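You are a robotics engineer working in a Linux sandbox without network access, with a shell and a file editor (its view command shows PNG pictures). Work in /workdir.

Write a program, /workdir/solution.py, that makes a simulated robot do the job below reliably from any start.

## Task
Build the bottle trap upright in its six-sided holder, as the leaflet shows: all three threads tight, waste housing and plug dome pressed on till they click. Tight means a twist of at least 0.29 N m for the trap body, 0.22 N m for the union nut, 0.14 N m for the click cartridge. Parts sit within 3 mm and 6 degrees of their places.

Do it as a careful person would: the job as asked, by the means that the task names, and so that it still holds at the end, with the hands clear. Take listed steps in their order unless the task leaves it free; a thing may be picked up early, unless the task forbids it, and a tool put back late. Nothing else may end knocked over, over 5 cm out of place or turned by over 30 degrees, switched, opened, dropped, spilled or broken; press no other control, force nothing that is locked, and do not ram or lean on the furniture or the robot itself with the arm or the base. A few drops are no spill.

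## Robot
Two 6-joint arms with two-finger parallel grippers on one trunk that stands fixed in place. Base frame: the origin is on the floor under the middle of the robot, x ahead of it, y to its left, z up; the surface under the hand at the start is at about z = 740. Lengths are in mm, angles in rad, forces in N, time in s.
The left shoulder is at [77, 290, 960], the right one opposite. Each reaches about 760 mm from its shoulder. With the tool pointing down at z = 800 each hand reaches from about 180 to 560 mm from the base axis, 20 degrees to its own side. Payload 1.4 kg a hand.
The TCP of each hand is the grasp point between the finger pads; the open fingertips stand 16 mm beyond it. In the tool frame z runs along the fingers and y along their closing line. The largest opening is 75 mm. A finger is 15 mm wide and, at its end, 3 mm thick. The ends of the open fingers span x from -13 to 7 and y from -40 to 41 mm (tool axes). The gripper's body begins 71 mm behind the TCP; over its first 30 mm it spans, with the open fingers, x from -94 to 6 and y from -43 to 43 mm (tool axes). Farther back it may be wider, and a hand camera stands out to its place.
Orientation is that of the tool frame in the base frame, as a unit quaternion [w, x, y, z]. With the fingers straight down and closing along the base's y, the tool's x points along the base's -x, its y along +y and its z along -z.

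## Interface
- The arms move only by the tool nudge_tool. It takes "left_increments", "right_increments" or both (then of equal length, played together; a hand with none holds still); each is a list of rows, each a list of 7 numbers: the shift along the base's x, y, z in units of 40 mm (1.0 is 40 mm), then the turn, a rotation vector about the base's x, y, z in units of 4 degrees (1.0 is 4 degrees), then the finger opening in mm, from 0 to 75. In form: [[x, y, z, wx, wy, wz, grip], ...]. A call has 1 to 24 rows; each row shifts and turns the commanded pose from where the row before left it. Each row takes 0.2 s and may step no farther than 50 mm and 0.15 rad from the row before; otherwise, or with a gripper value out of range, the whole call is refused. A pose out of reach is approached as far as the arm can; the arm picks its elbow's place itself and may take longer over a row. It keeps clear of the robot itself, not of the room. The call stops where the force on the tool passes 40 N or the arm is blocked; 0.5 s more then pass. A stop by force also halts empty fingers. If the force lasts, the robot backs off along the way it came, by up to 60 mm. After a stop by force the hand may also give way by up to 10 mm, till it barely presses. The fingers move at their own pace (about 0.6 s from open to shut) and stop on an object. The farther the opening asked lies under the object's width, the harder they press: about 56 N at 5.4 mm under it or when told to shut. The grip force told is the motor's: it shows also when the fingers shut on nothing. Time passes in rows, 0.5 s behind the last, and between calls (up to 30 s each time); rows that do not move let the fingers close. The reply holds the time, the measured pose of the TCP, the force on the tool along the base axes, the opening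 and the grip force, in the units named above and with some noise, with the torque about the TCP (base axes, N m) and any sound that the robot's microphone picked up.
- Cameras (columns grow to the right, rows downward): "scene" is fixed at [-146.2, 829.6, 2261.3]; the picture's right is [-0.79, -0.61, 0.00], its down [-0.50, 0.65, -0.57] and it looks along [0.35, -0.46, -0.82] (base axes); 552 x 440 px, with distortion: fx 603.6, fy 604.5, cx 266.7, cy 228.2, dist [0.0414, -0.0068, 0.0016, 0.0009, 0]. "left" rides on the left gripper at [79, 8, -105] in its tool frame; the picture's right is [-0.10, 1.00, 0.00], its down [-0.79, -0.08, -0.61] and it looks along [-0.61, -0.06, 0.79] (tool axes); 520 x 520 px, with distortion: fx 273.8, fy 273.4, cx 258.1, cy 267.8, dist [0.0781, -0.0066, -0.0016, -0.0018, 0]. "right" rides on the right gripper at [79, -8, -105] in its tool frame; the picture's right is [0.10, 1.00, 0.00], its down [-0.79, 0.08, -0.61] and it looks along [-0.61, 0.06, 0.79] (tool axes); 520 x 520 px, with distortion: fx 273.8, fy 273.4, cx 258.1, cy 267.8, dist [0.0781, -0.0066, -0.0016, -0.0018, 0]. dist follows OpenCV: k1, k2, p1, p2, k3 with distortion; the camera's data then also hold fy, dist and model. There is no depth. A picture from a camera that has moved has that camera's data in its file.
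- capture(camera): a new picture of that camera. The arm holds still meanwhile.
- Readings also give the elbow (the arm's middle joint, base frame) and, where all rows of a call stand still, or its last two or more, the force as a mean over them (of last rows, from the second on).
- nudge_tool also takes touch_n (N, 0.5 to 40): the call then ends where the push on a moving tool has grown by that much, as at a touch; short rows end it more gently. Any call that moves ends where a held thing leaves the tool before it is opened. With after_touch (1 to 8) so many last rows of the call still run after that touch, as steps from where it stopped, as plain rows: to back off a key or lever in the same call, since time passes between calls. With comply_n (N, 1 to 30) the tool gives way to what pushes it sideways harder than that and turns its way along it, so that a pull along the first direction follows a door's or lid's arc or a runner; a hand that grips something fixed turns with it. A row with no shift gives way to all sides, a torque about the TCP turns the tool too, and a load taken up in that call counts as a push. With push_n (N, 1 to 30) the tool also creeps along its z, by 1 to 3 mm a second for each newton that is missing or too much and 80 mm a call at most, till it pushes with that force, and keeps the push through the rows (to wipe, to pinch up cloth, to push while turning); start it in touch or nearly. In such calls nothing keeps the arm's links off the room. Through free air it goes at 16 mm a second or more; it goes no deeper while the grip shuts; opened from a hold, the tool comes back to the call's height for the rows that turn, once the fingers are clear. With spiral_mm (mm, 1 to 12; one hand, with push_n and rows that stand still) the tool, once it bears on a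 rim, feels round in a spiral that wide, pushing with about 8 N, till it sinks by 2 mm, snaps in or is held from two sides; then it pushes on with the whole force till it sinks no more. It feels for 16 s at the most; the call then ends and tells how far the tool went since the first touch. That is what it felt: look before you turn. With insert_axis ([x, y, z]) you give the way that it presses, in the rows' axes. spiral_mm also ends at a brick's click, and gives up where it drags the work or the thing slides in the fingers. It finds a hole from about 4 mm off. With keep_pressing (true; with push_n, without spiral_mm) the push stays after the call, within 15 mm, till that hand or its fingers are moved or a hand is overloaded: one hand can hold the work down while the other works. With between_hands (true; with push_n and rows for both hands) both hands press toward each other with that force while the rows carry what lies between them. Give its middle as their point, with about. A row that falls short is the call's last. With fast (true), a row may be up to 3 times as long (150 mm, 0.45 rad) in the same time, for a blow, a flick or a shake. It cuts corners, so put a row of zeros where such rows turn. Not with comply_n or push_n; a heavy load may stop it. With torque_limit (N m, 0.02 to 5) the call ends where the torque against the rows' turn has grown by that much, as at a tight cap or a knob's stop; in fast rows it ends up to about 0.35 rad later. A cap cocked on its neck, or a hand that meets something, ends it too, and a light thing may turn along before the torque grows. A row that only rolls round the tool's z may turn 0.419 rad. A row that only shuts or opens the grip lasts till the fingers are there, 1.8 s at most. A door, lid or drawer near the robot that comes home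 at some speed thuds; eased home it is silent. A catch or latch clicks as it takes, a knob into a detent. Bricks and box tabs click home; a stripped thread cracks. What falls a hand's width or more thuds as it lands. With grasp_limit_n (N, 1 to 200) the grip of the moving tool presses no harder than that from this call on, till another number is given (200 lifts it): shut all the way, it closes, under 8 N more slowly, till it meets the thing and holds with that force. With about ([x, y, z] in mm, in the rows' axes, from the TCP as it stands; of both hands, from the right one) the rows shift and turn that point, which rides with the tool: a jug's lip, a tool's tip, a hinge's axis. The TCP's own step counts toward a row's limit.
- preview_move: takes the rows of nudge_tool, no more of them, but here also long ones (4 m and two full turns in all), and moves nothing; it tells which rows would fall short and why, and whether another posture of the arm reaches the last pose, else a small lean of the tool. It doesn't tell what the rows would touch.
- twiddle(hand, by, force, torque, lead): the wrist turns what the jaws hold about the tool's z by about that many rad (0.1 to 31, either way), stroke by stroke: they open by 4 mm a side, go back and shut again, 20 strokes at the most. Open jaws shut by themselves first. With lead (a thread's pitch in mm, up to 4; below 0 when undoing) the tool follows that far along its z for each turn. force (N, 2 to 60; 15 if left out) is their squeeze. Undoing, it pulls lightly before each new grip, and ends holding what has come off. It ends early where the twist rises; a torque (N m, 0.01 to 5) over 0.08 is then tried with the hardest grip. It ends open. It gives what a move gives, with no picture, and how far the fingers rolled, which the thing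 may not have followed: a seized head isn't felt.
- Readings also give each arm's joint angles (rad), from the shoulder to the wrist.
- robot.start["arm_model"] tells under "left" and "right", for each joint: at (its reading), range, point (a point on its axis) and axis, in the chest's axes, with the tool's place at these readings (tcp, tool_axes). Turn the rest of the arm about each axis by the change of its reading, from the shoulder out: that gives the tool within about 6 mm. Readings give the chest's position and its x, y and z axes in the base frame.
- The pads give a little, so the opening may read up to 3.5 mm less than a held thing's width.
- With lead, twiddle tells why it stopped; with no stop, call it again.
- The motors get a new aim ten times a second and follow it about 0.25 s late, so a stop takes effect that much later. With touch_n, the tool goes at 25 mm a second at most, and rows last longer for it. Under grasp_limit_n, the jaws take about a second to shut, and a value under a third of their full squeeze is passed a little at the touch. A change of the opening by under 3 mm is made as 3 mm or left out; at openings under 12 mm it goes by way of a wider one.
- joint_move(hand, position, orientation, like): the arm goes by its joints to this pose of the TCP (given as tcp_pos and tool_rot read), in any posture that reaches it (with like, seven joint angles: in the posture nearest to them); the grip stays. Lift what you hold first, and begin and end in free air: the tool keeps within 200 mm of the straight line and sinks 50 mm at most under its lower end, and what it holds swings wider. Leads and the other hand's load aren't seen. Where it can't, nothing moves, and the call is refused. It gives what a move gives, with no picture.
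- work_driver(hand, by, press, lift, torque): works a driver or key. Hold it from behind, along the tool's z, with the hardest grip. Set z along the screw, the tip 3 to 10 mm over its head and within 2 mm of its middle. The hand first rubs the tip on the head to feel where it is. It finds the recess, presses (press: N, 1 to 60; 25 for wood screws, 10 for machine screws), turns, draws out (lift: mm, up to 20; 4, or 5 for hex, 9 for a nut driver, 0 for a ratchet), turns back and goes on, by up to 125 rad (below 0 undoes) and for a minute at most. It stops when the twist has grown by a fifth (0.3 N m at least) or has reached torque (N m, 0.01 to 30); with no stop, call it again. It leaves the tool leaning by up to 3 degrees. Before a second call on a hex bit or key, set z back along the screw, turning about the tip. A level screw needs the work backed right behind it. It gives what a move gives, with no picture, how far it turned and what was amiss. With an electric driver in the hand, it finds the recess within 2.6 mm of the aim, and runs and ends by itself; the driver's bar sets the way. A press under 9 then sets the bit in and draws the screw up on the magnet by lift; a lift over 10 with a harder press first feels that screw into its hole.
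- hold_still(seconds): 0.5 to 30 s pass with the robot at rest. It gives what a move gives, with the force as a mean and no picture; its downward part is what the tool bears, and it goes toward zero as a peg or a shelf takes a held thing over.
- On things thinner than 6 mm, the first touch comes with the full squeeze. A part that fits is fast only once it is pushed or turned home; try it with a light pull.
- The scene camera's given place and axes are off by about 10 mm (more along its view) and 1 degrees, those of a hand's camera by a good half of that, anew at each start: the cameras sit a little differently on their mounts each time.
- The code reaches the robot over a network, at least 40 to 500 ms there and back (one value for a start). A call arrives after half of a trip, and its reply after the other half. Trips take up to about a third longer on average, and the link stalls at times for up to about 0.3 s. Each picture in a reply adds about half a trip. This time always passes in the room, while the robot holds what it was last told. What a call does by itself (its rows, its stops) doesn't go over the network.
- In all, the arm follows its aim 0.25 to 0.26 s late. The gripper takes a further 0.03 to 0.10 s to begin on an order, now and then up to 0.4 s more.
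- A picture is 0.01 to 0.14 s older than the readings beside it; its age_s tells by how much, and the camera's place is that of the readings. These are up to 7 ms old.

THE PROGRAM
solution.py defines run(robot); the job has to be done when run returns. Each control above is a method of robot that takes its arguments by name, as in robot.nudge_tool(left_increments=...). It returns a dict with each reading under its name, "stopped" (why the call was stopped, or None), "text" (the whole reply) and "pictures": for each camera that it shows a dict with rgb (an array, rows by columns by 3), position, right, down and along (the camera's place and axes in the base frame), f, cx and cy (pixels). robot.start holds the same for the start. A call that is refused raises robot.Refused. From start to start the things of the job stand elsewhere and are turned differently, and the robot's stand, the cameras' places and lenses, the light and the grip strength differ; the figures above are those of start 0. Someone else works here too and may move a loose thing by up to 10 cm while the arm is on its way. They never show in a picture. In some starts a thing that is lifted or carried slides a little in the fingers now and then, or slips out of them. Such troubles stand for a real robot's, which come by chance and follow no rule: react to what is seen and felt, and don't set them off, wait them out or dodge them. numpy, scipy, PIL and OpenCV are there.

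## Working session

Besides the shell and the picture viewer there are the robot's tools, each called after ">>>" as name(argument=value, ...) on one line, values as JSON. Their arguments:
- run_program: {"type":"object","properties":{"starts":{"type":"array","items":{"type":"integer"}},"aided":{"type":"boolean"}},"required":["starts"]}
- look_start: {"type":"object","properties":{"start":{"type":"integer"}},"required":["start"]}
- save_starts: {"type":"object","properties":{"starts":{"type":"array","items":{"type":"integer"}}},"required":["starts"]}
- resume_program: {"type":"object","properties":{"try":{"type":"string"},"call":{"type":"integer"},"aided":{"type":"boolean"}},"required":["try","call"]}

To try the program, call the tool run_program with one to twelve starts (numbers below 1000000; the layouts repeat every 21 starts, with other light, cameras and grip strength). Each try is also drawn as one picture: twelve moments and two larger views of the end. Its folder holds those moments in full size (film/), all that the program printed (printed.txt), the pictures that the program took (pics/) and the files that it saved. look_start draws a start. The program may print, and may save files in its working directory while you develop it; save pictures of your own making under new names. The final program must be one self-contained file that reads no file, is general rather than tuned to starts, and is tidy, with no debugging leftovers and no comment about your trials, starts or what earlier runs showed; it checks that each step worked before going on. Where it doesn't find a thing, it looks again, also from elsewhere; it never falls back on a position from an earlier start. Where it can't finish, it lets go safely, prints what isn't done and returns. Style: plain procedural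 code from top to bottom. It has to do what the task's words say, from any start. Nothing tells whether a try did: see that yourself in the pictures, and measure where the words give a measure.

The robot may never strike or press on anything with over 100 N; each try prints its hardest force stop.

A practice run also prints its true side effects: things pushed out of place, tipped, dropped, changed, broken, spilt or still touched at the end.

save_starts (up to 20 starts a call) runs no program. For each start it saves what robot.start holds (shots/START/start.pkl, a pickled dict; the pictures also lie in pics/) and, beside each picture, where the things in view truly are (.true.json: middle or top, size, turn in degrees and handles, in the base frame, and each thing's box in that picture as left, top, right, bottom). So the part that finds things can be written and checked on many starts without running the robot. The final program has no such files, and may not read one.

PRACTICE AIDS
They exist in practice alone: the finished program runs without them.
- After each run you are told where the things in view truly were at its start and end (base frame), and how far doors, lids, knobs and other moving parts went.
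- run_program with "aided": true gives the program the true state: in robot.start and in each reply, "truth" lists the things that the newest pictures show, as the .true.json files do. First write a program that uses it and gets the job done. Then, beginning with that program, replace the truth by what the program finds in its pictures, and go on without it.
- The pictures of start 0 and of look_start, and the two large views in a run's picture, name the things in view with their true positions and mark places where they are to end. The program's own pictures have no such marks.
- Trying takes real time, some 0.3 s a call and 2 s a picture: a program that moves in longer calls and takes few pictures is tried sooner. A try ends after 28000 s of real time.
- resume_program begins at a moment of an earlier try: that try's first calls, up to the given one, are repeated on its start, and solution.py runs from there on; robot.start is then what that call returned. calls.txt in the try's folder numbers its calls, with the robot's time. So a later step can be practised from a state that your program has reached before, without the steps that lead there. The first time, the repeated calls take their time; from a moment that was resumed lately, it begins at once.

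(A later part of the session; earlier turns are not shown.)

```bash
cd /workdir/dev; wc -l src/*.py x*.py e6.py; cat e6.py
```

```text
   91 src/10_math.py
  115 src/20_arm.py
  179 src/30_move.py
  234 src/40_see.py
   49 src/45_shapes.py
   72 src/46_parts.py
  131 src/50_fixed.py
   41 src/55_world.py
  134 src/60_cal.py
   31 src/65_survey.py
  149 src/70_grasp.py
  162 src/75_handle.py
   41 src/80_press.py
   97 src/85_screw.py
  156 xcommon.py
   12 e6.py
 1694 total
def run(robot):
    t=time.process_time(); begin(Spy(robot))
    for h in SIDE: park(h)
    v=look('scene'); print('match',find_workplace([v]))
    views=[]
    for h in SIDE: views+=calibrate(h); park(h)
    before=dict(TRUTH); print('cpu',time.process_time()-t,S.reply['time'],S.robot.n)
    views+=look_round(views)
    for h in SIDE: park(h)
    look('scene')
    print('cpu',time.process_time()-t,S.reply['time'],S.robot.n,'holder',S.fixed['holder'][0],len(S.sightings),[n for n in before if norm(np.subtract(before[n]['centre'],TRUTH[n]['centre']))>5])
    checkpoint()
```

>>> run_program(starts=[11,12,13,14,15,16,17,18,19,20], aided=true)

```text
start 11: the program ran to its end; ended at 158 s after 88 calls; force stops 0; side effects: none; picture: runs/038_start11/film.png
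truly, at the start (base frame, mm): trap cup middle [369.0, 216.0, 769.0], turned 171.0 degrees; cup seal middle [462.0, -67.0, 756.0], turned -90.0 degrees; dip tube middle [387.0, 143.0, 790.0], turned 171.0 degrees; cone washer middle [468.0, -145.0, 758.0], turned -87.0 degrees; basin gasket middle [622.0, 115.0, 744.0], turned -2.0 degrees; waste strainer middle [614.0, -210.0, 751.0], turned 157.0 degrees; trap body middle [478.0, 366.0, 766.0], turned -168.0 degrees; union nut middle [613.0, 220.0, 752.0], turned 40.0 degrees; waste housing middle [652.0, 376.0, 764.0], turned 123.0 degrees; click cartridge middle [342.0, -73.0, 751.0], turned 173.0 degrees; plug dome middle [478.0, -349.0, 751.0], turned -82.0 degrees
truly, at the end (base frame, mm): trap cup middle [369.0, 216.0, 769.0], turned 171.0 degrees; cup seal middle [462.0, -67.0, 756.0], turned -90.0 degrees; dip tube middle [387.0, 143.0, 790.0], turned 171.0 degrees; cone washer middle [468.0, -145.0, 758.0], turned -87.0 degrees; basin gasket middle [622.0, 115.0, 744.0], turned -2.0 degrees; waste strainer middle [614.0, -210.0, 751.0], turned 157.0 degrees; trap body middle [478.0, 366.0, 766.0], turned -168.0 degrees; union nut middle [613.0, 220.0, 752.0], turned 40.0 degrees; waste housing middle [652.0, 376.0, 764.0], turned 123.0 degrees; click cartridge middle [342.0, -73.0, 751.0], turned 173.0 degrees; plug dome middle [478.0, -349.0, 751.0], turned -82.0 degrees
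match 0.9126869440078735
cpu 4.5855873449999995 97.3 53
cpu 7.358758023999999 157.8 88 holder [524.84  94.18 740.  ] 54 []
CHECKPOINT 88 t 157.8

start 12: the program ran to its end; ended at 172 s after 88 calls; force stops 0; side effects: none; picture: runs/038_start12/film.png
truly, at the start (base frame, mm): trap cup middle [748.0, 271.0, 769.0], turned 23.0 degrees; cup seal middle [466.0, -161.0, 756.0], turned -91.0 degrees; dip tube middle [535.0, 270.0, 790.0], turned 67.0 degrees; cone washer middle [462.0, -244.0, 758.0], turned -90.0 degrees; basin gasket middle [364.0, -317.0, 744.0], turned -48.0 degrees; waste strainer middle [386.0, 41.0, 751.0], turned -151.0 degrees; trap body middle [340.0, 181.0, 766.0], turned -10.0 degrees; union nut middle [637.0, 61.0, 752.0], turned 164.0 degrees; waste housing middle [409.0, 378.0, 764.0], turned 4.0 degrees; click cartridge middle [389.0, -304.0, 759.0], turned -93.0 degrees; plug dome middle [576.0, -172.0, 751.0], turned -43.0 degrees
truly, at the end (base frame, mm): trap cup middle [748.0, 271.0, 769.0], turned 23.0 degrees; cup seal middle [466.0, -161.0, 756.0], turned -91.0 degrees; dip tube middle [535.0, 270.0, 790.0], turned 67.0 degrees; cone washer middle [462.0, -244.0, 758.0], turned -90.0 degrees; basin gasket middle [364.0, -317.0, 744.0], turned -48.0 degrees; waste strainer middle [386.0, 41.0, 751.0], turned -151.0 degrees; trap body middle [340.0, 181.0, 766.0], turned -10.0 degrees; union nut middle [637.0, 61.0, 752.0], turned 164.0 degrees; click cartridge middle [389.0, -304.0, 759.0], turned -93.0 degrees; plug dome middle [576.0, -172.0, 751.0], turned -43.0 degrees
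match 0.8697136640548706
cpu 4.502687636 103.6 53
cpu 7.503230132 171.4 88 holder [520.85   0.19 740.  ] 52 []
CHECKPOINT 88 t 171.4

start 13: the program ran to its end; ended at 161 s after 88 calls; force stops 0; side effects: none; picture: runs/038_start13/film.png
truly, at the start (base frame, mm): trap cup middle [456.0, -204.0, 769.0], turned -33.0 degrees; cup seal middle [515.0, -317.0, 756.0], turned -90.0 degrees; dip tube middle [527.0, 190.0, 790.0], turned -65.0 degrees; cone washer middle [515.0, -385.0, 758.0], turned -90.0 degrees; basin gasket middle [468.0, -11.0, 744.0], turned 20.0 degrees; waste strainer middle [399.0, -449.0, 751.0], turned 21.0 degrees; trap body middle [615.0, -6.0, 766.0], turned -22.0 degrees; union nut middle [430.0, 257.0, 752.0], turned -60.0 degrees; waste housing middle [435.0, 155.0, 764.0], turned 42.0 degrees; click cartridge middle [314.0, -336.0, 751.0], turned 84.0 degrees; plug dome middle [672.0, -327.0, 751.0], turned 174.0 degrees
truly, at the end (base frame, mm): trap cup middle [456.0, -204.0, 769.0], turned -33.0 degrees; cup seal middle [515.0, -317.0, 756.0], turned -90.0 degrees; dip tube middle [527.0, 190.0, 790.0], turned -65.0 degrees; cone washer middle [515.0, -385.0, 758.0], turned -90.0 degrees; basin gasket middle [468.0, -11.0, 744.0], turned 20.0 degrees; waste strainer middle [399.0, -449.0, 751.0], turned 21.0 degrees; trap body middle [615.0, -6.0, 766.0], turned -22.0 degrees; union nut middle [430.0, 257.0, 752.0], turned -60.0 degrees; waste housing middle [435.0, 155.0, 764.0], turned 42.0 degrees; click cartridge middle [314.0, -336.0, 751.0], turned 84.0 degrees; plug dome middle [672.0, -327.0, 751.0], turned 174.0 degrees
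match 0.4698273539543152
cpu 4.852271089 100.6 53
cpu 7.265197735 160.5 88 holder [ 586.82 -131.19  740.  ] 46 []
CHECKPOINT 88 t 160.5

start 14: the program ran to its end; ended at 169 s after 88 calls; force stops 0; side effects: none; picture: runs/038_start14/film.png
truly, at the start (base frame, mm): trap cup middle [359.0, 132.0, 769.0], turned -26.0 degrees; cup seal middle [462.0, -61.0, 756.0], turned -92.0 degrees; dip tube middle [460.0, 485.0, 790.0], turned -129.0 degrees; cone washer middle [465.0, -135.0, 758.0], turned -90.0 degrees; basin gasket middle [669.0, -235.0, 744.0], turned 137.0 degrees; waste strainer middle [583.0, -170.0, 751.0], turned 90.0 degrees; trap body middle [520.0, 277.0, 766.0], turned 152.0 degrees; union nut middle [654.0, 381.0, 752.0], turned -98.0 degrees; waste housing middle [544.0, 430.0, 764.0], turned 10.0 degrees; click cartridge middle [435.0, -354.0, 751.0], turned -174.0 degrees; plug dome middle [326.0, -179.0, 751.0], turned 114.0 degrees
truly, at the end (base frame, mm): cup seal middle [462.0, -61.0, 756.0], turned -92.0 degrees; dip tube middle [460.0, 485.0, 790.0], turned -129.0 degrees; cone washer middle [465.0, -135.0, 758.0], turned -90.0 degrees; basin gasket middle [669.0, -235.0, 744.0], turned 137.0 degrees; waste strainer middle [583.0, -170.0, 751.0], turned 90.0 degrees; trap body middle [520.0, 277.0, 766.0], turned 152.0 degrees; union nut middle [654.0, 381.0, 752.0], turned -98.0 degrees; click cartridge middle [435.0, -354.0, 751.0], turned -174.0 degrees; plug dome middle [326.0, -179.0, 751.0], turned 114.0 degrees
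match 0.5223698616027832
cpu 4.766625958 104.6 53
cpu 7.697415763999999 168.4 88 holder [521.92 107.64 740.  ] 53 []
CHECKPOINT 88 t 168.4

start 15: the program ran to its end; ended at 160 s after 89 calls; force stops 0; side effects: none; picture: runs/038_start15/film.png
truly, at the start (base frame, mm): trap cup middle [501.0, 322.0, 769.0], turned 36.0 degrees; cup seal middle [467.0, -69.0, 756.0], turned -91.0 degrees; dip tube middle [410.0, 530.0, 790.0], turned -35.0 degrees; cone washer middle [461.0, -156.0, 758.0], turned -91.0 degrees; basin gasket middle [605.0, -370.0, 744.0], turned 109.0 degrees; waste strainer middle [661.0, -137.0, 751.0], turned -71.0 degrees; trap body middle [301.0, 142.0, 766.0], turned 86.0 degrees; union nut middle [401.0, 58.0, 752.0], turned -139.0 degrees; waste housing middle [586.0, 233.0, 764.0], turned -177.0 degrees; click cartridge middle [584.0, 21.0, 751.0], turned -152.0 degrees; plug dome middle [373.0, -339.0, 751.0], turned 124.0 degrees
truly, at the end (base frame, mm): trap cup middle [501.0, 322.0, 769.0], turned 36.0 degrees; cup seal middle [467.0, -69.0, 756.0], turned -91.0 degrees; dip tube middle [410.0, 530.0, 790.0], turned -35.0 degrees; cone washer middle [461.0, -156.0, 758.0], turned -91.0 degrees; basin gasket middle [605.0, -370.0, 744.0], turned 109.0 degrees; waste strainer middle [661.0, -137.0, 751.0], turned -71.0 degrees; trap body middle [301.0, 142.0, 766.0], turned 86.0 degrees; union nut middle [401.0, 58.0, 752.0], turned -139.0 degrees; waste housing middle [586.0, 233.0, 764.0], turned -177.0 degrees; click cartridge middle [584.0, 21.0, 751.0], turned -152.0 degrees; plug dome middle [373.0, -339.0, 751.0], turned 124.0 degrees
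match 0.8292280435562134
cpu 4.655915294 100.3 54
cpu 7.472791064 159.8 89 holder [524.16  82.52 740.  ] 50 []
CHECKPOINT 89 t 159.8

start 16: the program ran to its end; ended at 143 s after 90 calls; force stops 0; side effects: none; picture: runs/038_start16/film.png
truly, at the start (base frame, mm): trap cup middle [665.0, 25.0, 769.0], turned -127.0 degrees; cup seal middle [352.0, -305.0, 756.0], turned -135.0 degrees; dip tube middle [467.0, -5.0, 790.0], turned 70.0 degrees; cone washer middle [305.0, -353.0, 758.0], turned -134.0 degrees; basin gasket middle [531.0, -613.0, 744.0], turned -116.0 degrees; trap body middle [475.0, -131.0, 766.0], turned 95.0 degrees; union nut middle [650.0, -86.0, 752.0], turned 148.0 degrees; waste housing middle [659.0, -201.0, 764.0], turned -102.0 degrees; click cartridge middle [434.0, -478.0, 751.0], turned 21.0 degrees; plug dome middle [448.0, -371.0, 751.0], turned 103.0 degrees
truly, at the end (base frame, mm): trap cup middle [665.0, 25.0, 769.0], turned -127.0 degrees; cup seal middle [352.0, -305.0, 756.0], turned -135.0 degrees; dip tube middle [467.0, -5.0, 790.0], turned 70.0 degrees; cone washer middle [305.0, -353.0, 758.0], turned -134.0 degrees; basin gasket middle [531.0, -613.0, 744.0], turned -116.0 degrees; trap body middle [475.0, -131.0, 766.0], turned 95.0 degrees; union nut middle [650.0, -86.0, 752.0], turned 148.0 degrees; waste housing middle [659.0, -201.0, 764.0], turned -102.0 degrees; click cartridge middle [434.0, -478.0, 751.0], turned 21.0 degrees; plug dome middle [448.0, -371.0, 751.0], turned 103.0 degrees
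match 0.8391551971435547
cpu 4.599701318999999 92.3 55
cpu 7.021369741 143.2 90 holder [ 503.99 -244.87  740.  ] 42 []
CHECKPOINT 90 t 143.2

start 17: the program ran to its end; ended at 145 s after 88 calls; force stops 0; side effects: none; picture: runs/038_start17/film.png
truly, at the start (base frame, mm): trap cup middle [582.0, 221.0, 769.0], turned -102.0 degrees; cup seal middle [465.0, -167.0, 756.0], turned -90.0 degrees; dip tube middle [466.0, 90.0, 790.0], turned -87.0 degrees; cone washer middle [468.0, -236.0, 758.0], turned -89.0 degrees; basin gasket middle [549.0, -117.0, 744.0], turned 114.0 degrees; waste strainer middle [454.0, -453.0, 751.0], turned 61.0 degrees; trap body middle [322.0, 278.0, 766.0], turned 124.0 degrees; union nut middle [347.0, -34.0, 752.0], turned -46.0 degrees; waste housing middle [407.0, 401.0, 764.0], turned -82.0 degrees; click cartridge middle [573.0, -223.0, 751.0], turned -142.0 degrees; plug dome middle [648.0, -441.0, 751.0], turned 19.0 degrees
truly, at the end (base frame, mm): trap cup middle [582.0, 221.0, 769.0], turned -102.0 degrees; cup seal middle [465.0, -167.0, 756.0], turned -90.0 degrees; dip tube middle [466.0, 90.0, 790.0], turned -87.0 degrees; cone washer middle [468.0, -236.0, 758.0], turned -89.0 degrees; basin gasket middle [549.0, -117.0, 744.0], turned 114.0 degrees; waste strainer middle [454.0, -453.0, 751.0], turned 61.0 degrees; trap body middle [322.0, 278.0, 766.0], turned 124.0 degrees; union nut middle [347.0, -34.0, 752.0], turned -46.0 degrees; waste housing middle [407.0, 401.0, 764.0], turned -82.0 degrees; click cartridge middle [573.0, -223.0, 751.0], turned -142.0 degrees; plug dome middle [648.0, -441.0, 751.0], turned 19.0 degrees
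match 0.8193010091781616
cpu 4.535377291 91.0 53
cpu 7.507705360999999 144.6 88 holder [518.27   2.91 740.  ] 48 []
CHECKPOINT 88 t 144.6

start 18: the program ran to its end; ended at 157 s after 88 calls; force stops 0; side effects: none; picture: runs/038_start18/film.png
truly, at the start (base frame, mm): trap cup middle [498.0, 173.0, 769.0], turned 74.0 degrees; cup seal middle [465.0, -267.0, 756.0], turned -90.0 degrees; dip tube middle [438.0, 327.0, 790.0], turned -125.0 degrees; cone washer middle [465.0, -343.0, 758.0], turned -93.0 degrees; basin gasket middle [378.0, -383.0, 744.0], turned -154.0 degrees; waste strainer middle [620.0, -433.0, 751.0], turned -120.0 degrees; trap body middle [389.0, 166.0, 766.0], turned 91.0 degrees; union nut middle [546.0, 53.0, 752.0], turned -64.0 degrees; waste housing middle [592.0, 291.0, 764.0], turned 80.0 degrees; click cartridge middle [636.0, -319.0, 751.0], turned 142.0 degrees; plug dome middle [584.0, -235.0, 751.0], turned 31.0 degrees
truly, at the end (base frame, mm): trap cup middle [498.0, 173.0, 769.0], turned 74.0 degrees; cup seal middle [465.0, -267.0, 756.0], turned -90.0 degrees; dip tube middle [438.0, 327.0, 790.0], turned -125.0 degrees; cone washer middle [465.0, -343.0, 758.0], turned -93.0 degrees; basin gasket middle [378.0, -383.0, 744.0], turned -154.0 degrees; waste strainer middle [620.0, -433.0, 751.0], turned -120.0 degrees; trap body middle [389.0, 166.0, 766.0], turned 91.0 degrees; union nut middle [546.0, 53.0, 752.0], turned -64.0 degrees; waste housing middle [592.0, 291.0, 764.0], turned 80.0 degrees; click cartridge middle [636.0, -319.0, 751.0], turned 142.0 degrees; plug dome middle [584.0, -235.0, 751.0], turned 31.0 degrees
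match 0.8810415267944336
cpu 4.702004105 96.9 53
cpu 7.472279652 156.4 88 holder [ 510.84 -118.26  740.  ] 50 []
CHECKPOINT 88 t 156.4

start 19: the program ran to its end; ended at 161 s after 88 calls; force stops 0; side effects: none; picture: runs/038_start19/film.png
truly, at the start (base frame, mm): trap cup middle [647.0, 428.0, 769.0], turned 82.0 degrees; cup seal middle [465.0, -67.0, 756.0], turned -90.0 degrees; dip tube middle [522.0, 420.0, 790.0], turned -92.0 degrees; cone washer middle [463.0, -145.0, 758.0], turned -93.0 degrees; basin gasket middle [607.0, -31.0, 744.0], turned -7.0 degrees; waste strainer middle [302.0, -277.0, 751.0], turned 104.0 degrees; trap body middle [423.0, 502.0, 766.0], turned 141.0 degrees; union nut middle [358.0, 261.0, 752.0], turned 175.0 degrees; waste housing middle [365.0, 160.0, 764.0], turned -86.0 degrees; click cartridge middle [410.0, 5.0, 751.0], turned -144.0 degrees; plug dome middle [616.0, -311.0, 751.0], turned 50.0 degrees
truly, at the end (base frame, mm): trap cup middle [647.0, 428.0, 769.0], turned 82.0 degrees; cup seal middle [465.0, -67.0, 756.0], turned -90.0 degrees; dip tube middle [522.0, 420.0, 790.0], turned -92.0 degrees; cone washer middle [463.0, -145.0, 758.0], turned -93.0 degrees; basin gasket middle [607.0, -31.0, 744.0], turned -7.0 degrees; waste strainer middle [302.0, -277.0, 751.0], turned 104.0 degrees; trap body middle [423.0, 502.0, 766.0], turned 141.0 degrees; union nut middle [358.0, 261.0, 752.0], turned 175.0 degrees; waste housing middle [365.0, 160.0, 764.0], turned -86.0 degrees; click cartridge middle [410.0, 5.0, 751.0], turned -144.0 degrees; plug dome middle [616.0, -311.0, 751.0], turned 50.0 degrees
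match 0.8772861957550049
cpu 4.751829156 101.9 53
cpu 7.869325873999999 160.9 88 holder [523.35  96.25 740.  ] 52 []
CHECKPOINT 88 t 160.9

start 20: the program ran to its end; ended at 149 s after 91 calls; force stops 0; side effects: none; picture: runs/038_start20/film.png
truly, at the start (base frame, mm): trap cup middle [377.0, -185.0, 769.0], turned -69.0 degrees; cup seal middle [357.0, -308.0, 756.0], turned -136.0 degrees; dip tube middle [686.0, 96.0, 790.0], turned 88.0 degrees; cone washer middle [304.0, -353.0, 758.0], turned -135.0 degrees; basin gasket middle [569.0, -334.0, 744.0], turned -137.0 degrees; waste strainer middle [433.0, -448.0, 751.0], turned 163.0 degrees; trap body middle [537.0, -18.0, 766.0], turned 106.0 degrees; union nut middle [445.0, -110.0, 752.0], turned -74.0 degrees; waste housing middle [657.0, -81.0, 764.0], turned -72.0 degrees; click cartridge middle [314.0, -132.0, 751.0], turned -143.0 degrees; plug dome middle [419.0, -580.0, 751.0], turned 13.0 degrees
truly, at the end (base frame, mm): trap cup middle [377.0, -185.0, 769.0], turned -69.0 degrees; cup seal middle [357.0, -308.0, 756.0], turned -136.0 degrees; dip tube middle [686.0, 96.0, 790.0], turned 88.0 degrees; cone washer middle [304.0, -353.0, 758.0], turned -135.0 degrees; basin gasket middle [569.0, -334.0, 744.0], turned -137.0 degrees; waste strainer middle [433.0, -448.0, 751.0], turned 163.0 degrees; trap body middle [537.0, -18.0, 766.0], turned 106.0 degrees; union nut middle [445.0, -110.0, 752.0], turned -74.0 degrees; waste housing middle [657.0, -81.0, 764.0], turned -72.0 degrees; click cartridge middle [314.0, -132.0, 751.0], turned -143.0 degrees; plug dome middle [419.0, -580.0, 751.0], turned 13.0 degrees
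match 0.8581740260124207
cpu 4.645057888 95.2 56
cpu 6.8443978670000005 148.4 91 holder [ 509.31 -230.45  740.  ] 44 []
CHECKPOINT 91 t 148.4
```

```bash
cd /workdir/dev; cat src/10_math.py src/20_arm.py src/30_move.py
```

```text
"""Builds the bottle trap in its holder, step by step as the leaflet shows.

Lengths are in mm, angles in rad. A pose is a pair (place, rotation matrix) in the base frame.
"""
from types import SimpleNamespace

import cv2
import numpy as np
from scipy.spatial.distance import cdist
from scipy.spatial.transform import Rotation

TABLE = 740.0
SIDE = {"left": 1.0, "right": -1.0}
OTHER = {"left": "right", "right": "left"}
UP = np.array([0.0, 0.0, 1.0])
DOWN = np.diag([-1.0, 1.0, -1.0])
DEG = np.pi / 180

S = SimpleNamespace()  # what the program knows about the robot and the table


class Trouble(Exception):
    """A step did not work out."""


# ---------------------------------------------------------------- geometry

def rx(a):
    c, s = np.cos(a), np.sin(a)
    return np.array([[1, 0, 0], [0, c, -s], [0, s, c]])


def ry(a):
    c, s = np.cos(a), np.sin(a)
    return np.array([[c, 0, s], [0, 1, 0], [-s, 0, c]])


def rz(a):
    c, s = np.cos(a), np.sin(a)
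    return np.array([[c, -s, 0], [s, c, 0], [0, 0, 1]])


def turn(vector):
    return cv2.Rodrigues(np.asarray(vector, float))[0]


def turn_vector(R):
    return Rotation.from_matrix(R).as_rotvec()


def norm(v):
    return np.linalg.norm(v, axis=-1)


def unit(v):
    return v / np.maximum(norm(v), 1e-9)[..., None]


def wrap(a, period=2 * np.pi):
    return (a + period / 2) % period - period / 2


def bearing(v):
    return np.arctan2(v[1], v[0])


def level(a):
    return np.array([np.cos(a), np.sin(a), 0.0])


def swing(a, b):
    """The shortest turn that takes direction a to direction b."""
    axis = np.cross(a, b)
    return turn(unit(axis) * np.arctan2(norm(axis), a @ b))


def compose(a, b):
    return a[0] + a[1] @ b[0], a[1] @ b[1]


def invert(a):
    return -a[1].T @ a[0], a[1].T


def place(pose, points):
    return np.asarray(points, float) @ pose[1].T + pose[0]


def tool(heading, tilt):
    """Fingers closing level, leaning from straight down toward the heading."""
    return rz(heading) @ ry(-tilt) @ DOWN
# ---------------------------------------------------------------- the arms

JOINT_LOW = np.array([-2.58, -1.53, 0.36, -1.535, 0.035, -2.059])
JOINT_HIGH = np.array([2.58, 2.05, 3.05, 1.535, 3.106, 2.059])
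UPPER_ARM, FOREARM, FOREARM_BEND = 264.0, 252.24, 0.2402
WRIST_TO_TCP = np.array([44.0, 0.0, 166.3])
# An arm's errors: joint offsets, give under weight, play of the wrist joints, the camera's mount, the arm's foot.
OFFSETS, GIVE, PLAY, MOUNT, FOOT = slice(0, 6), slice(6, 11), slice(11, 14), slice(14, 20), slice(20, 25)
ERROR_USUAL = np.r_[[0] * 6, 0, 0.1, 0.3, 0.3, 0.3, 0.1, 0.1, 0.3, [0] * 11] * DEG
ERROR_SPREAD = np.r_[np.array([2, 2, 2, 3, 3, 3, 0.1, 0.1, 0.3, 0.5, 0.5, 0.07, 0.07, 0.2]) * DEG,
                     5.5, 3.5, 5.5, [0.35 * DEG] * 3, 2, 2, 2, 0.5 * DEG, 0.5 * DEG]


def shoulder(hand):
    return np.array([60.0, 300.0 * SIDE[hand], 960.0])


def links(hand, q):
    """The places of shoulder, elbow, forearm's end and wrist, and the tool's pose."""
    s = SIDE[hand]
    column = rz(-s * q[0])
    upper = column @ ry(q[1])
    fore = upper @ ry(q[2] - np.pi / 2)
    wrist = fore @ ry(q[3] - np.pi / 2)
    R = wrist @ rx(s * (q[4] - np.pi / 2)) @ rz(s * q[5]) @ DOWN
    steps = [shoulder(hand) + 20 * column[:, 0], UPPER_ARM * upper[:, 2], fore @ [245, 0, 60], -74 * wrist[:, 2]]
    points = np.cumsum(steps, 0)
    return points, (points[3] + R @ WRIST_TO_TCP, R)


def forward(hand, q):
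    return links(hand, q)[1]


def inverse(hand, pose, loose=False):
    """The joint angles for a tool pose; None beyond the arm's length, unless loose."""
    s = SIDE[hand]
    wrist = pose[0] - pose[1] @ WRIST_TO_TCP - shoulder(hand)
    column = bearing(wrist)
    M = rz(-column) @ pose[1] @ DOWN
    pitch = np.arctan2(M[0, 2], M[2, 2])
    x = np.hypot(wrist[0], wrist[1]) - 20 + 74 * np.sin(pitch)
    z = wrist[2] + 74 * np.cos(pitch)
    c = (x * x + z * z - UPPER_ARM ** 2 - FOREARM ** 2) / (2 * UPPER_ARM * FOREARM)
    if abs(c) > 1 and not loose:
        return None
    bend = np.arccos(np.clip(c, -1, 1))
    q1 = np.arctan2(x, z) - np.arctan2(FOREARM * np.sin(bend), UPPER_ARM + FOREARM * np.cos(bend))
    q2 = bend + FOREARM_BEND
    return np.array([-s * column, q1, q2, pitch - q1 - q2 + np.pi,
                     np.pi / 2 - s * np.arcsin(np.clip(M[1, 2], -1, 1)), s * np.arctan2(M[1, 0], M[1, 1])])


def weight_torques(hand, q):
    """Roughly what the arm's own weight puts on its joints, in N m."""
    s = SIDE[hand]
    points, pose = links(hand, q)
    across = rz(-s * q[0])[:, 1]
    masses = [(1.47, (points[0] + points[1]) / 2), (0.98, (points[1] + points[2]) / 2),
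              (0.47, (points[2] + points[3]) / 2), (0.40, points[3]), (0.75, place(pose, [-36, 0, -100]))]
    axes = [across, across, across, s * unit(np.cross(across, -pose[1][:, 2])), -s * pose[1][:, 2]]
    pivots = [points[0], points[1], points[2], points[3], points[3]]
    torques = [0.0]
    for k, (axis, pivot) in enumerate(zip(axes, pivots)):
        lever = sum(m * (at - pivot) for m, at in masses[k:])
        torques.append(0.00981 * (lever[0] * axis[1] - lever[1] * axis[0]))
    return np.array(torques)


def joint_errors(torques, errors):
    play = np.r_[0, 0, 0, errors[PLAY]] * np.tanh(torques / 0.05)
    return errors[OFFSETS] + np.r_[0, errors[GIVE]] * torques + play


def foot_error(hand, errors):
    R = turn([*errors[FOOT][3:], 0])
    return errors[FOOT][:3] + shoulder(hand) - R @ shoulder(hand), R


def real_pose(hand, q, errors, torques=None):
    """Where the tool really is when the motors read these angles."""
    torques = weight_torques(hand, q) if torques is None else torques
    return compose(foot_error(hand, errors), forward(hand, q + joint_errors(torques, errors)))


def true_pose(hand, read):
    return real_pose(hand, inverse(hand, read, loose=True), S.errors[hand])


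def motor_joints(hand, pose):
    """The motor angles that really put the tool at this pose."""
    errors = S.errors[hand]
    real = inverse(hand, compose(invert(foot_error(hand, errors)), pose), loose=True)
    q = real - errors[OFFSETS]
    for _ in range(2):
        q = real - joint_errors(weight_torques(hand, q), errors)
    return q


def slack(hand, pose):
    """How far the nearest joint is from its limit at this pose; negative out of reach."""
    q = inverse(hand, pose)
    if q is None:
        return -1.0
    stretch = q[2] - JOINT_LOW[2]
    q = q - S.errors[hand][OFFSETS]
    return min((q - JOINT_LOW).min(), (JOINT_HIGH - q).min(), stretch)


def mount(hand, errors=None):
    """The hand camera's pose in the tool frame, as built or with an arm's errors."""
    s = SIDE[hand]
    at = np.array([79.2, 7.75 * s, -104.8])
    R = turn([-0.4966, -0.5473, 1.6019] if s > 0 else [-0.5334, -0.4838, 1.4153])
    return (at, R) if errors is None else (at + errors[MOUNT][:3], turn(errors[MOUNT][3:]) @ R)
# ---------------------------------------------------------------- keeping clear of things

# Balls (x, y, z, radius) that cover a shut finger and the rest of the hand, in the tool frame.
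FINGER_BALLS = np.array([[4.5, 1.5, 13.5, 2], [-3, 1.5, 13.5, 2], [4, 2.3, 6, 2.6], [-10, 2, 6, 2.4], [4, 2.8, -3, 3], [-18, 2.8, -3, 3],
                         [3, 4, -12, 4], [-11, 4, -12, 4], [-25, 4, -12, 4], [1, 7, -26, 7], [-17, 7, -26, 7], [-36, 7, -26, 7],
                         [-2, 11, -42, 10], [-26, 11, -42, 10], [-46, 10, -30, 10], [-60, 13, -40, 15],
                         [-5, 13, -60, 13], [-36, 13, -60, 13], [-62, 13, -60, 13], [-82, 13, -66, 16]])
HAND_BALLS = np.array([[x, y, -82, 16] for x in (-9, -44, -80) for y in (-30, 0, 30)]
                      + [[-44, 0, -115, 36], [-44, 0, -160, 38], [-44, 0, -200, 40], [-90, 0, -190, 38]]
                      + [[10, 0, -122, 10], [35, 0, -120, 10], [60, 0, -117, 10]])


def hand_balls(hand, gap):
    cameras = [[*(lens - 12 * axes[:, 2]), 15] for lens, axes in (mount(hand), mount(hand, S.errors[hand]))]
    return np.vstack([(FINGER_BALLS + [0, gap / 2, 0, 0]) * [1, side, 1, 1] for side in (1, -1)] + [HAND_BALLS, cameras])


def arm_balls(hand, pose, balls):
    """Balls that ride with the tool, put into the base frame, and those of the forearm."""
    joints = links(hand, inverse(hand, pose, loose=True))[0]
    forearm = np.c_[np.linspace(joints[1], joints[2], 5), [40] * 5]
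    return np.vstack([np.c_[place(pose, balls[:, :3]), balls[:, 3]], forearm])


def surroundings(blocks, table=True):
    """A function that tells how near some balls come to the table or to blocks (pose, half size, rounded or not)."""
    middles, axes = np.array([b[0][0] for b in blocks], float), np.array([b[0][1] for b in blocks])
    halves, rounded = np.array([b[1] for b in blocks], float), np.array([b[2] for b in blocks])

    def nearest(balls):
        out = np.abs((balls[:, :3] - middles[:, None]) @ axes)
        out[rounded, :, 0], out[rounded, :, 1] = norm(out[rounded, :, :2]), 0
        out -= halves[:, None]
        distance = (norm(np.maximum(out, 0)) + np.minimum(out.max(-1), 0)).min(0)
        return ((np.minimum(distance, balls[:, 2] - TABLE) if table else distance) - balls[:, 3]).min()
    return nearest


def apart(balls, others):
    return (cdist(balls[:, :3], others[:, :3]) - others[:, 3] - balls[:, 3:]).min()


def room_for(hand):
    """A function that tells how near the arm, with what it holds, comes to anything at a pose of its tool."""
    other = OTHER[hand]
    its_balls = arm_balls(other, aim(other), hand_balls(other, S.grip[other]))
    own = np.vstack([hand_balls(hand, S.gap[hand]), S.load[hand]])
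    nearest = surroundings(obstacles())

    def room(pose):
        balls = arm_balls(hand, pose, own)
        return min(nearest(balls), apart(balls, its_balls) - 15)
    return room


# ---------------------------------------------------------------- moving

def read_pose(reply, hand):
    w, x, y, z = reply[hand + "_tool_rot"]
    return np.array(reply[hand + "_tcp_pos"], float), Rotation.from_quat([x, y, z, w]).as_matrix()


def note(reply):
    S.reply = reply
    for hand in SIDE:
        S.read[hand] = read_pose(reply, hand)
        S.gap[hand] = reply[hand + "_finger_gap"]
    return reply


def here(hand):
    return true_pose(hand, S.read[hand])


def aim(hand):
    return true_pose(hand, S.command[hand])


def send(hand, path, **options):
    """Plays a path of motor poses with the grip that is set; gives the last reply."""
    for first in range(0, len(path), 24):
        rows = []
        for pose in path[first:first + 24]:
            before = S.command[hand]
            rows.append([*((pose[0] - before[0]) / 40), *(turn_vector(pose[1] @ before[1].T) / (4 * DEG)), S.grip[hand]])
            S.command[hand] = pose
        reply = note(S.robot.nudge_tool(**{hand + "_increments": np.array(rows).tolist()}, **options))
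        if reply["stopped"] or "out of reach" in reply["text"]:
            S.command[hand] = S.read[hand]
            break
    return reply


def joint_steps(hand, start, goal, step=35.0):
    """Motor angles along the way from one posture to another, a row apart."""
    probe = [forward(hand, start + (goal - start) * u) for u in np.linspace(0, 1, 7)]
    length = 6 * max(max(norm(b[0] - a[0]) / step, norm(turn_vector(b[1] @ a[1].T)) / 0.125)
                     for a, b in zip(probe, probe[1:]))
    return np.linspace(start, goal, int(length) + 2)[1:]


def line_steps(start, goal, step):
    """Poses along the straight way from one pose to another."""
    shift, turning = goal[0] - start[0], turn_vector(goal[1] @ start[1].T)
    rows = int(max(norm(shift) / step, norm(turning) / 0.1)) + 1
    return [(start[0] + shift * k / rows, turn(turning * k / rows) @ start[1]) for k in range(1, rows + 1)]


def follow(hand, poses, **options):
    return send(hand, [forward(hand, motor_joints(hand, pose)) for pose in poses], **options)


def go_straight(hand, pose, step=15.0, **options):
    return follow(hand, line_steps(aim(hand), pose, step), **options)


def shift_by(hand, shift, step=15.0, **options):
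    at, R = aim(hand)
    return go_straight(hand, (at + shift, R), step, **options)


def set_grip(hand, opening, **options):
    S.grip[hand] = float(np.clip(opening, 0, 75))
    return send(hand, [S.command[hand]], **options)


def find_way(hand, start, goal):
    """Postures that lead from one to another clear of everything, or None."""
    room_at = room_for(hand)

    def room(q):
        return room_at(real_pose(hand, q, S.errors[hand]))

    def free(a, b):
        return all(room(q) + 2 > min(25, *(there + 0.3 * norm(forward(hand, q)[0] - at) for there, at in ends))
                   for q in joint_steps(hand, a, b, 20))

    ends = [(room(q), forward(hand, q)[0]) for q in (start, goal)]
    if ends[1][0] < 0:
        return None
    if free(start, goal):
        return [goal]
    random = np.random.default_rng(0)
    for spread in (0.25, 0.5, 0.8):
        stops = [np.clip(start + u * (goal - start) + spread * (random.normal(size=6) * 0.6 + [0, -0.8, 0, 0, 0, 0]),
                         JOINT_LOW + 0.1, JOINT_HIGH - 0.1) for u in np.linspace(0, 1, 30)]
        stops = sorted((q for q in stops if room(q) > 30), key=lambda q: norm(q - start) + norm(q - goal))
        first, last = [], []
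        for stop in stops:
            first += [stop] * free(start, stop)
            last += [stop] * free(stop, goal)
            if first and last and first[-1] is last[-1]:
                return [stop, goal]
        for a, b in sorted(((a, b) for a in first for b in last), key=lambda ab: norm(ab[0] - ab[1]))[:12]:
            if free(a, b):
                return [a, b, goal]
    return None


def travel(hand, pose, make_room=True):
    """Takes the hand to a pose by a way that is clear; the other hand makes room if it has to."""
    q = inverse(hand, S.command[hand], loose=True)
    way = find_way(hand, q, motor_joints(hand, pose))
    if way is None and make_room:
        park(OTHER[hand], False)
        way = find_way(hand, q, motor_joints(hand, pose))
    if way is None:
        raise Trouble(f"no clear way for the {hand} hand")
    path = []
    for stop in way:
        path += [forward(hand, step) for step in joint_steps(hand, q, stop)]
        q = stop
    reply = send(hand, path)
    if reply["stopped"] or norm(here(hand)[0] - pose[0]) > 20:
        raise Trouble(f"the {hand} hand was stopped on its way")


def park(hand, make_room=True):
    travel(hand, (np.array([215, 470 * SIDE[hand], 1010.0]), tool(0.8 * SIDE[hand], 0.3)), make_room)
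```

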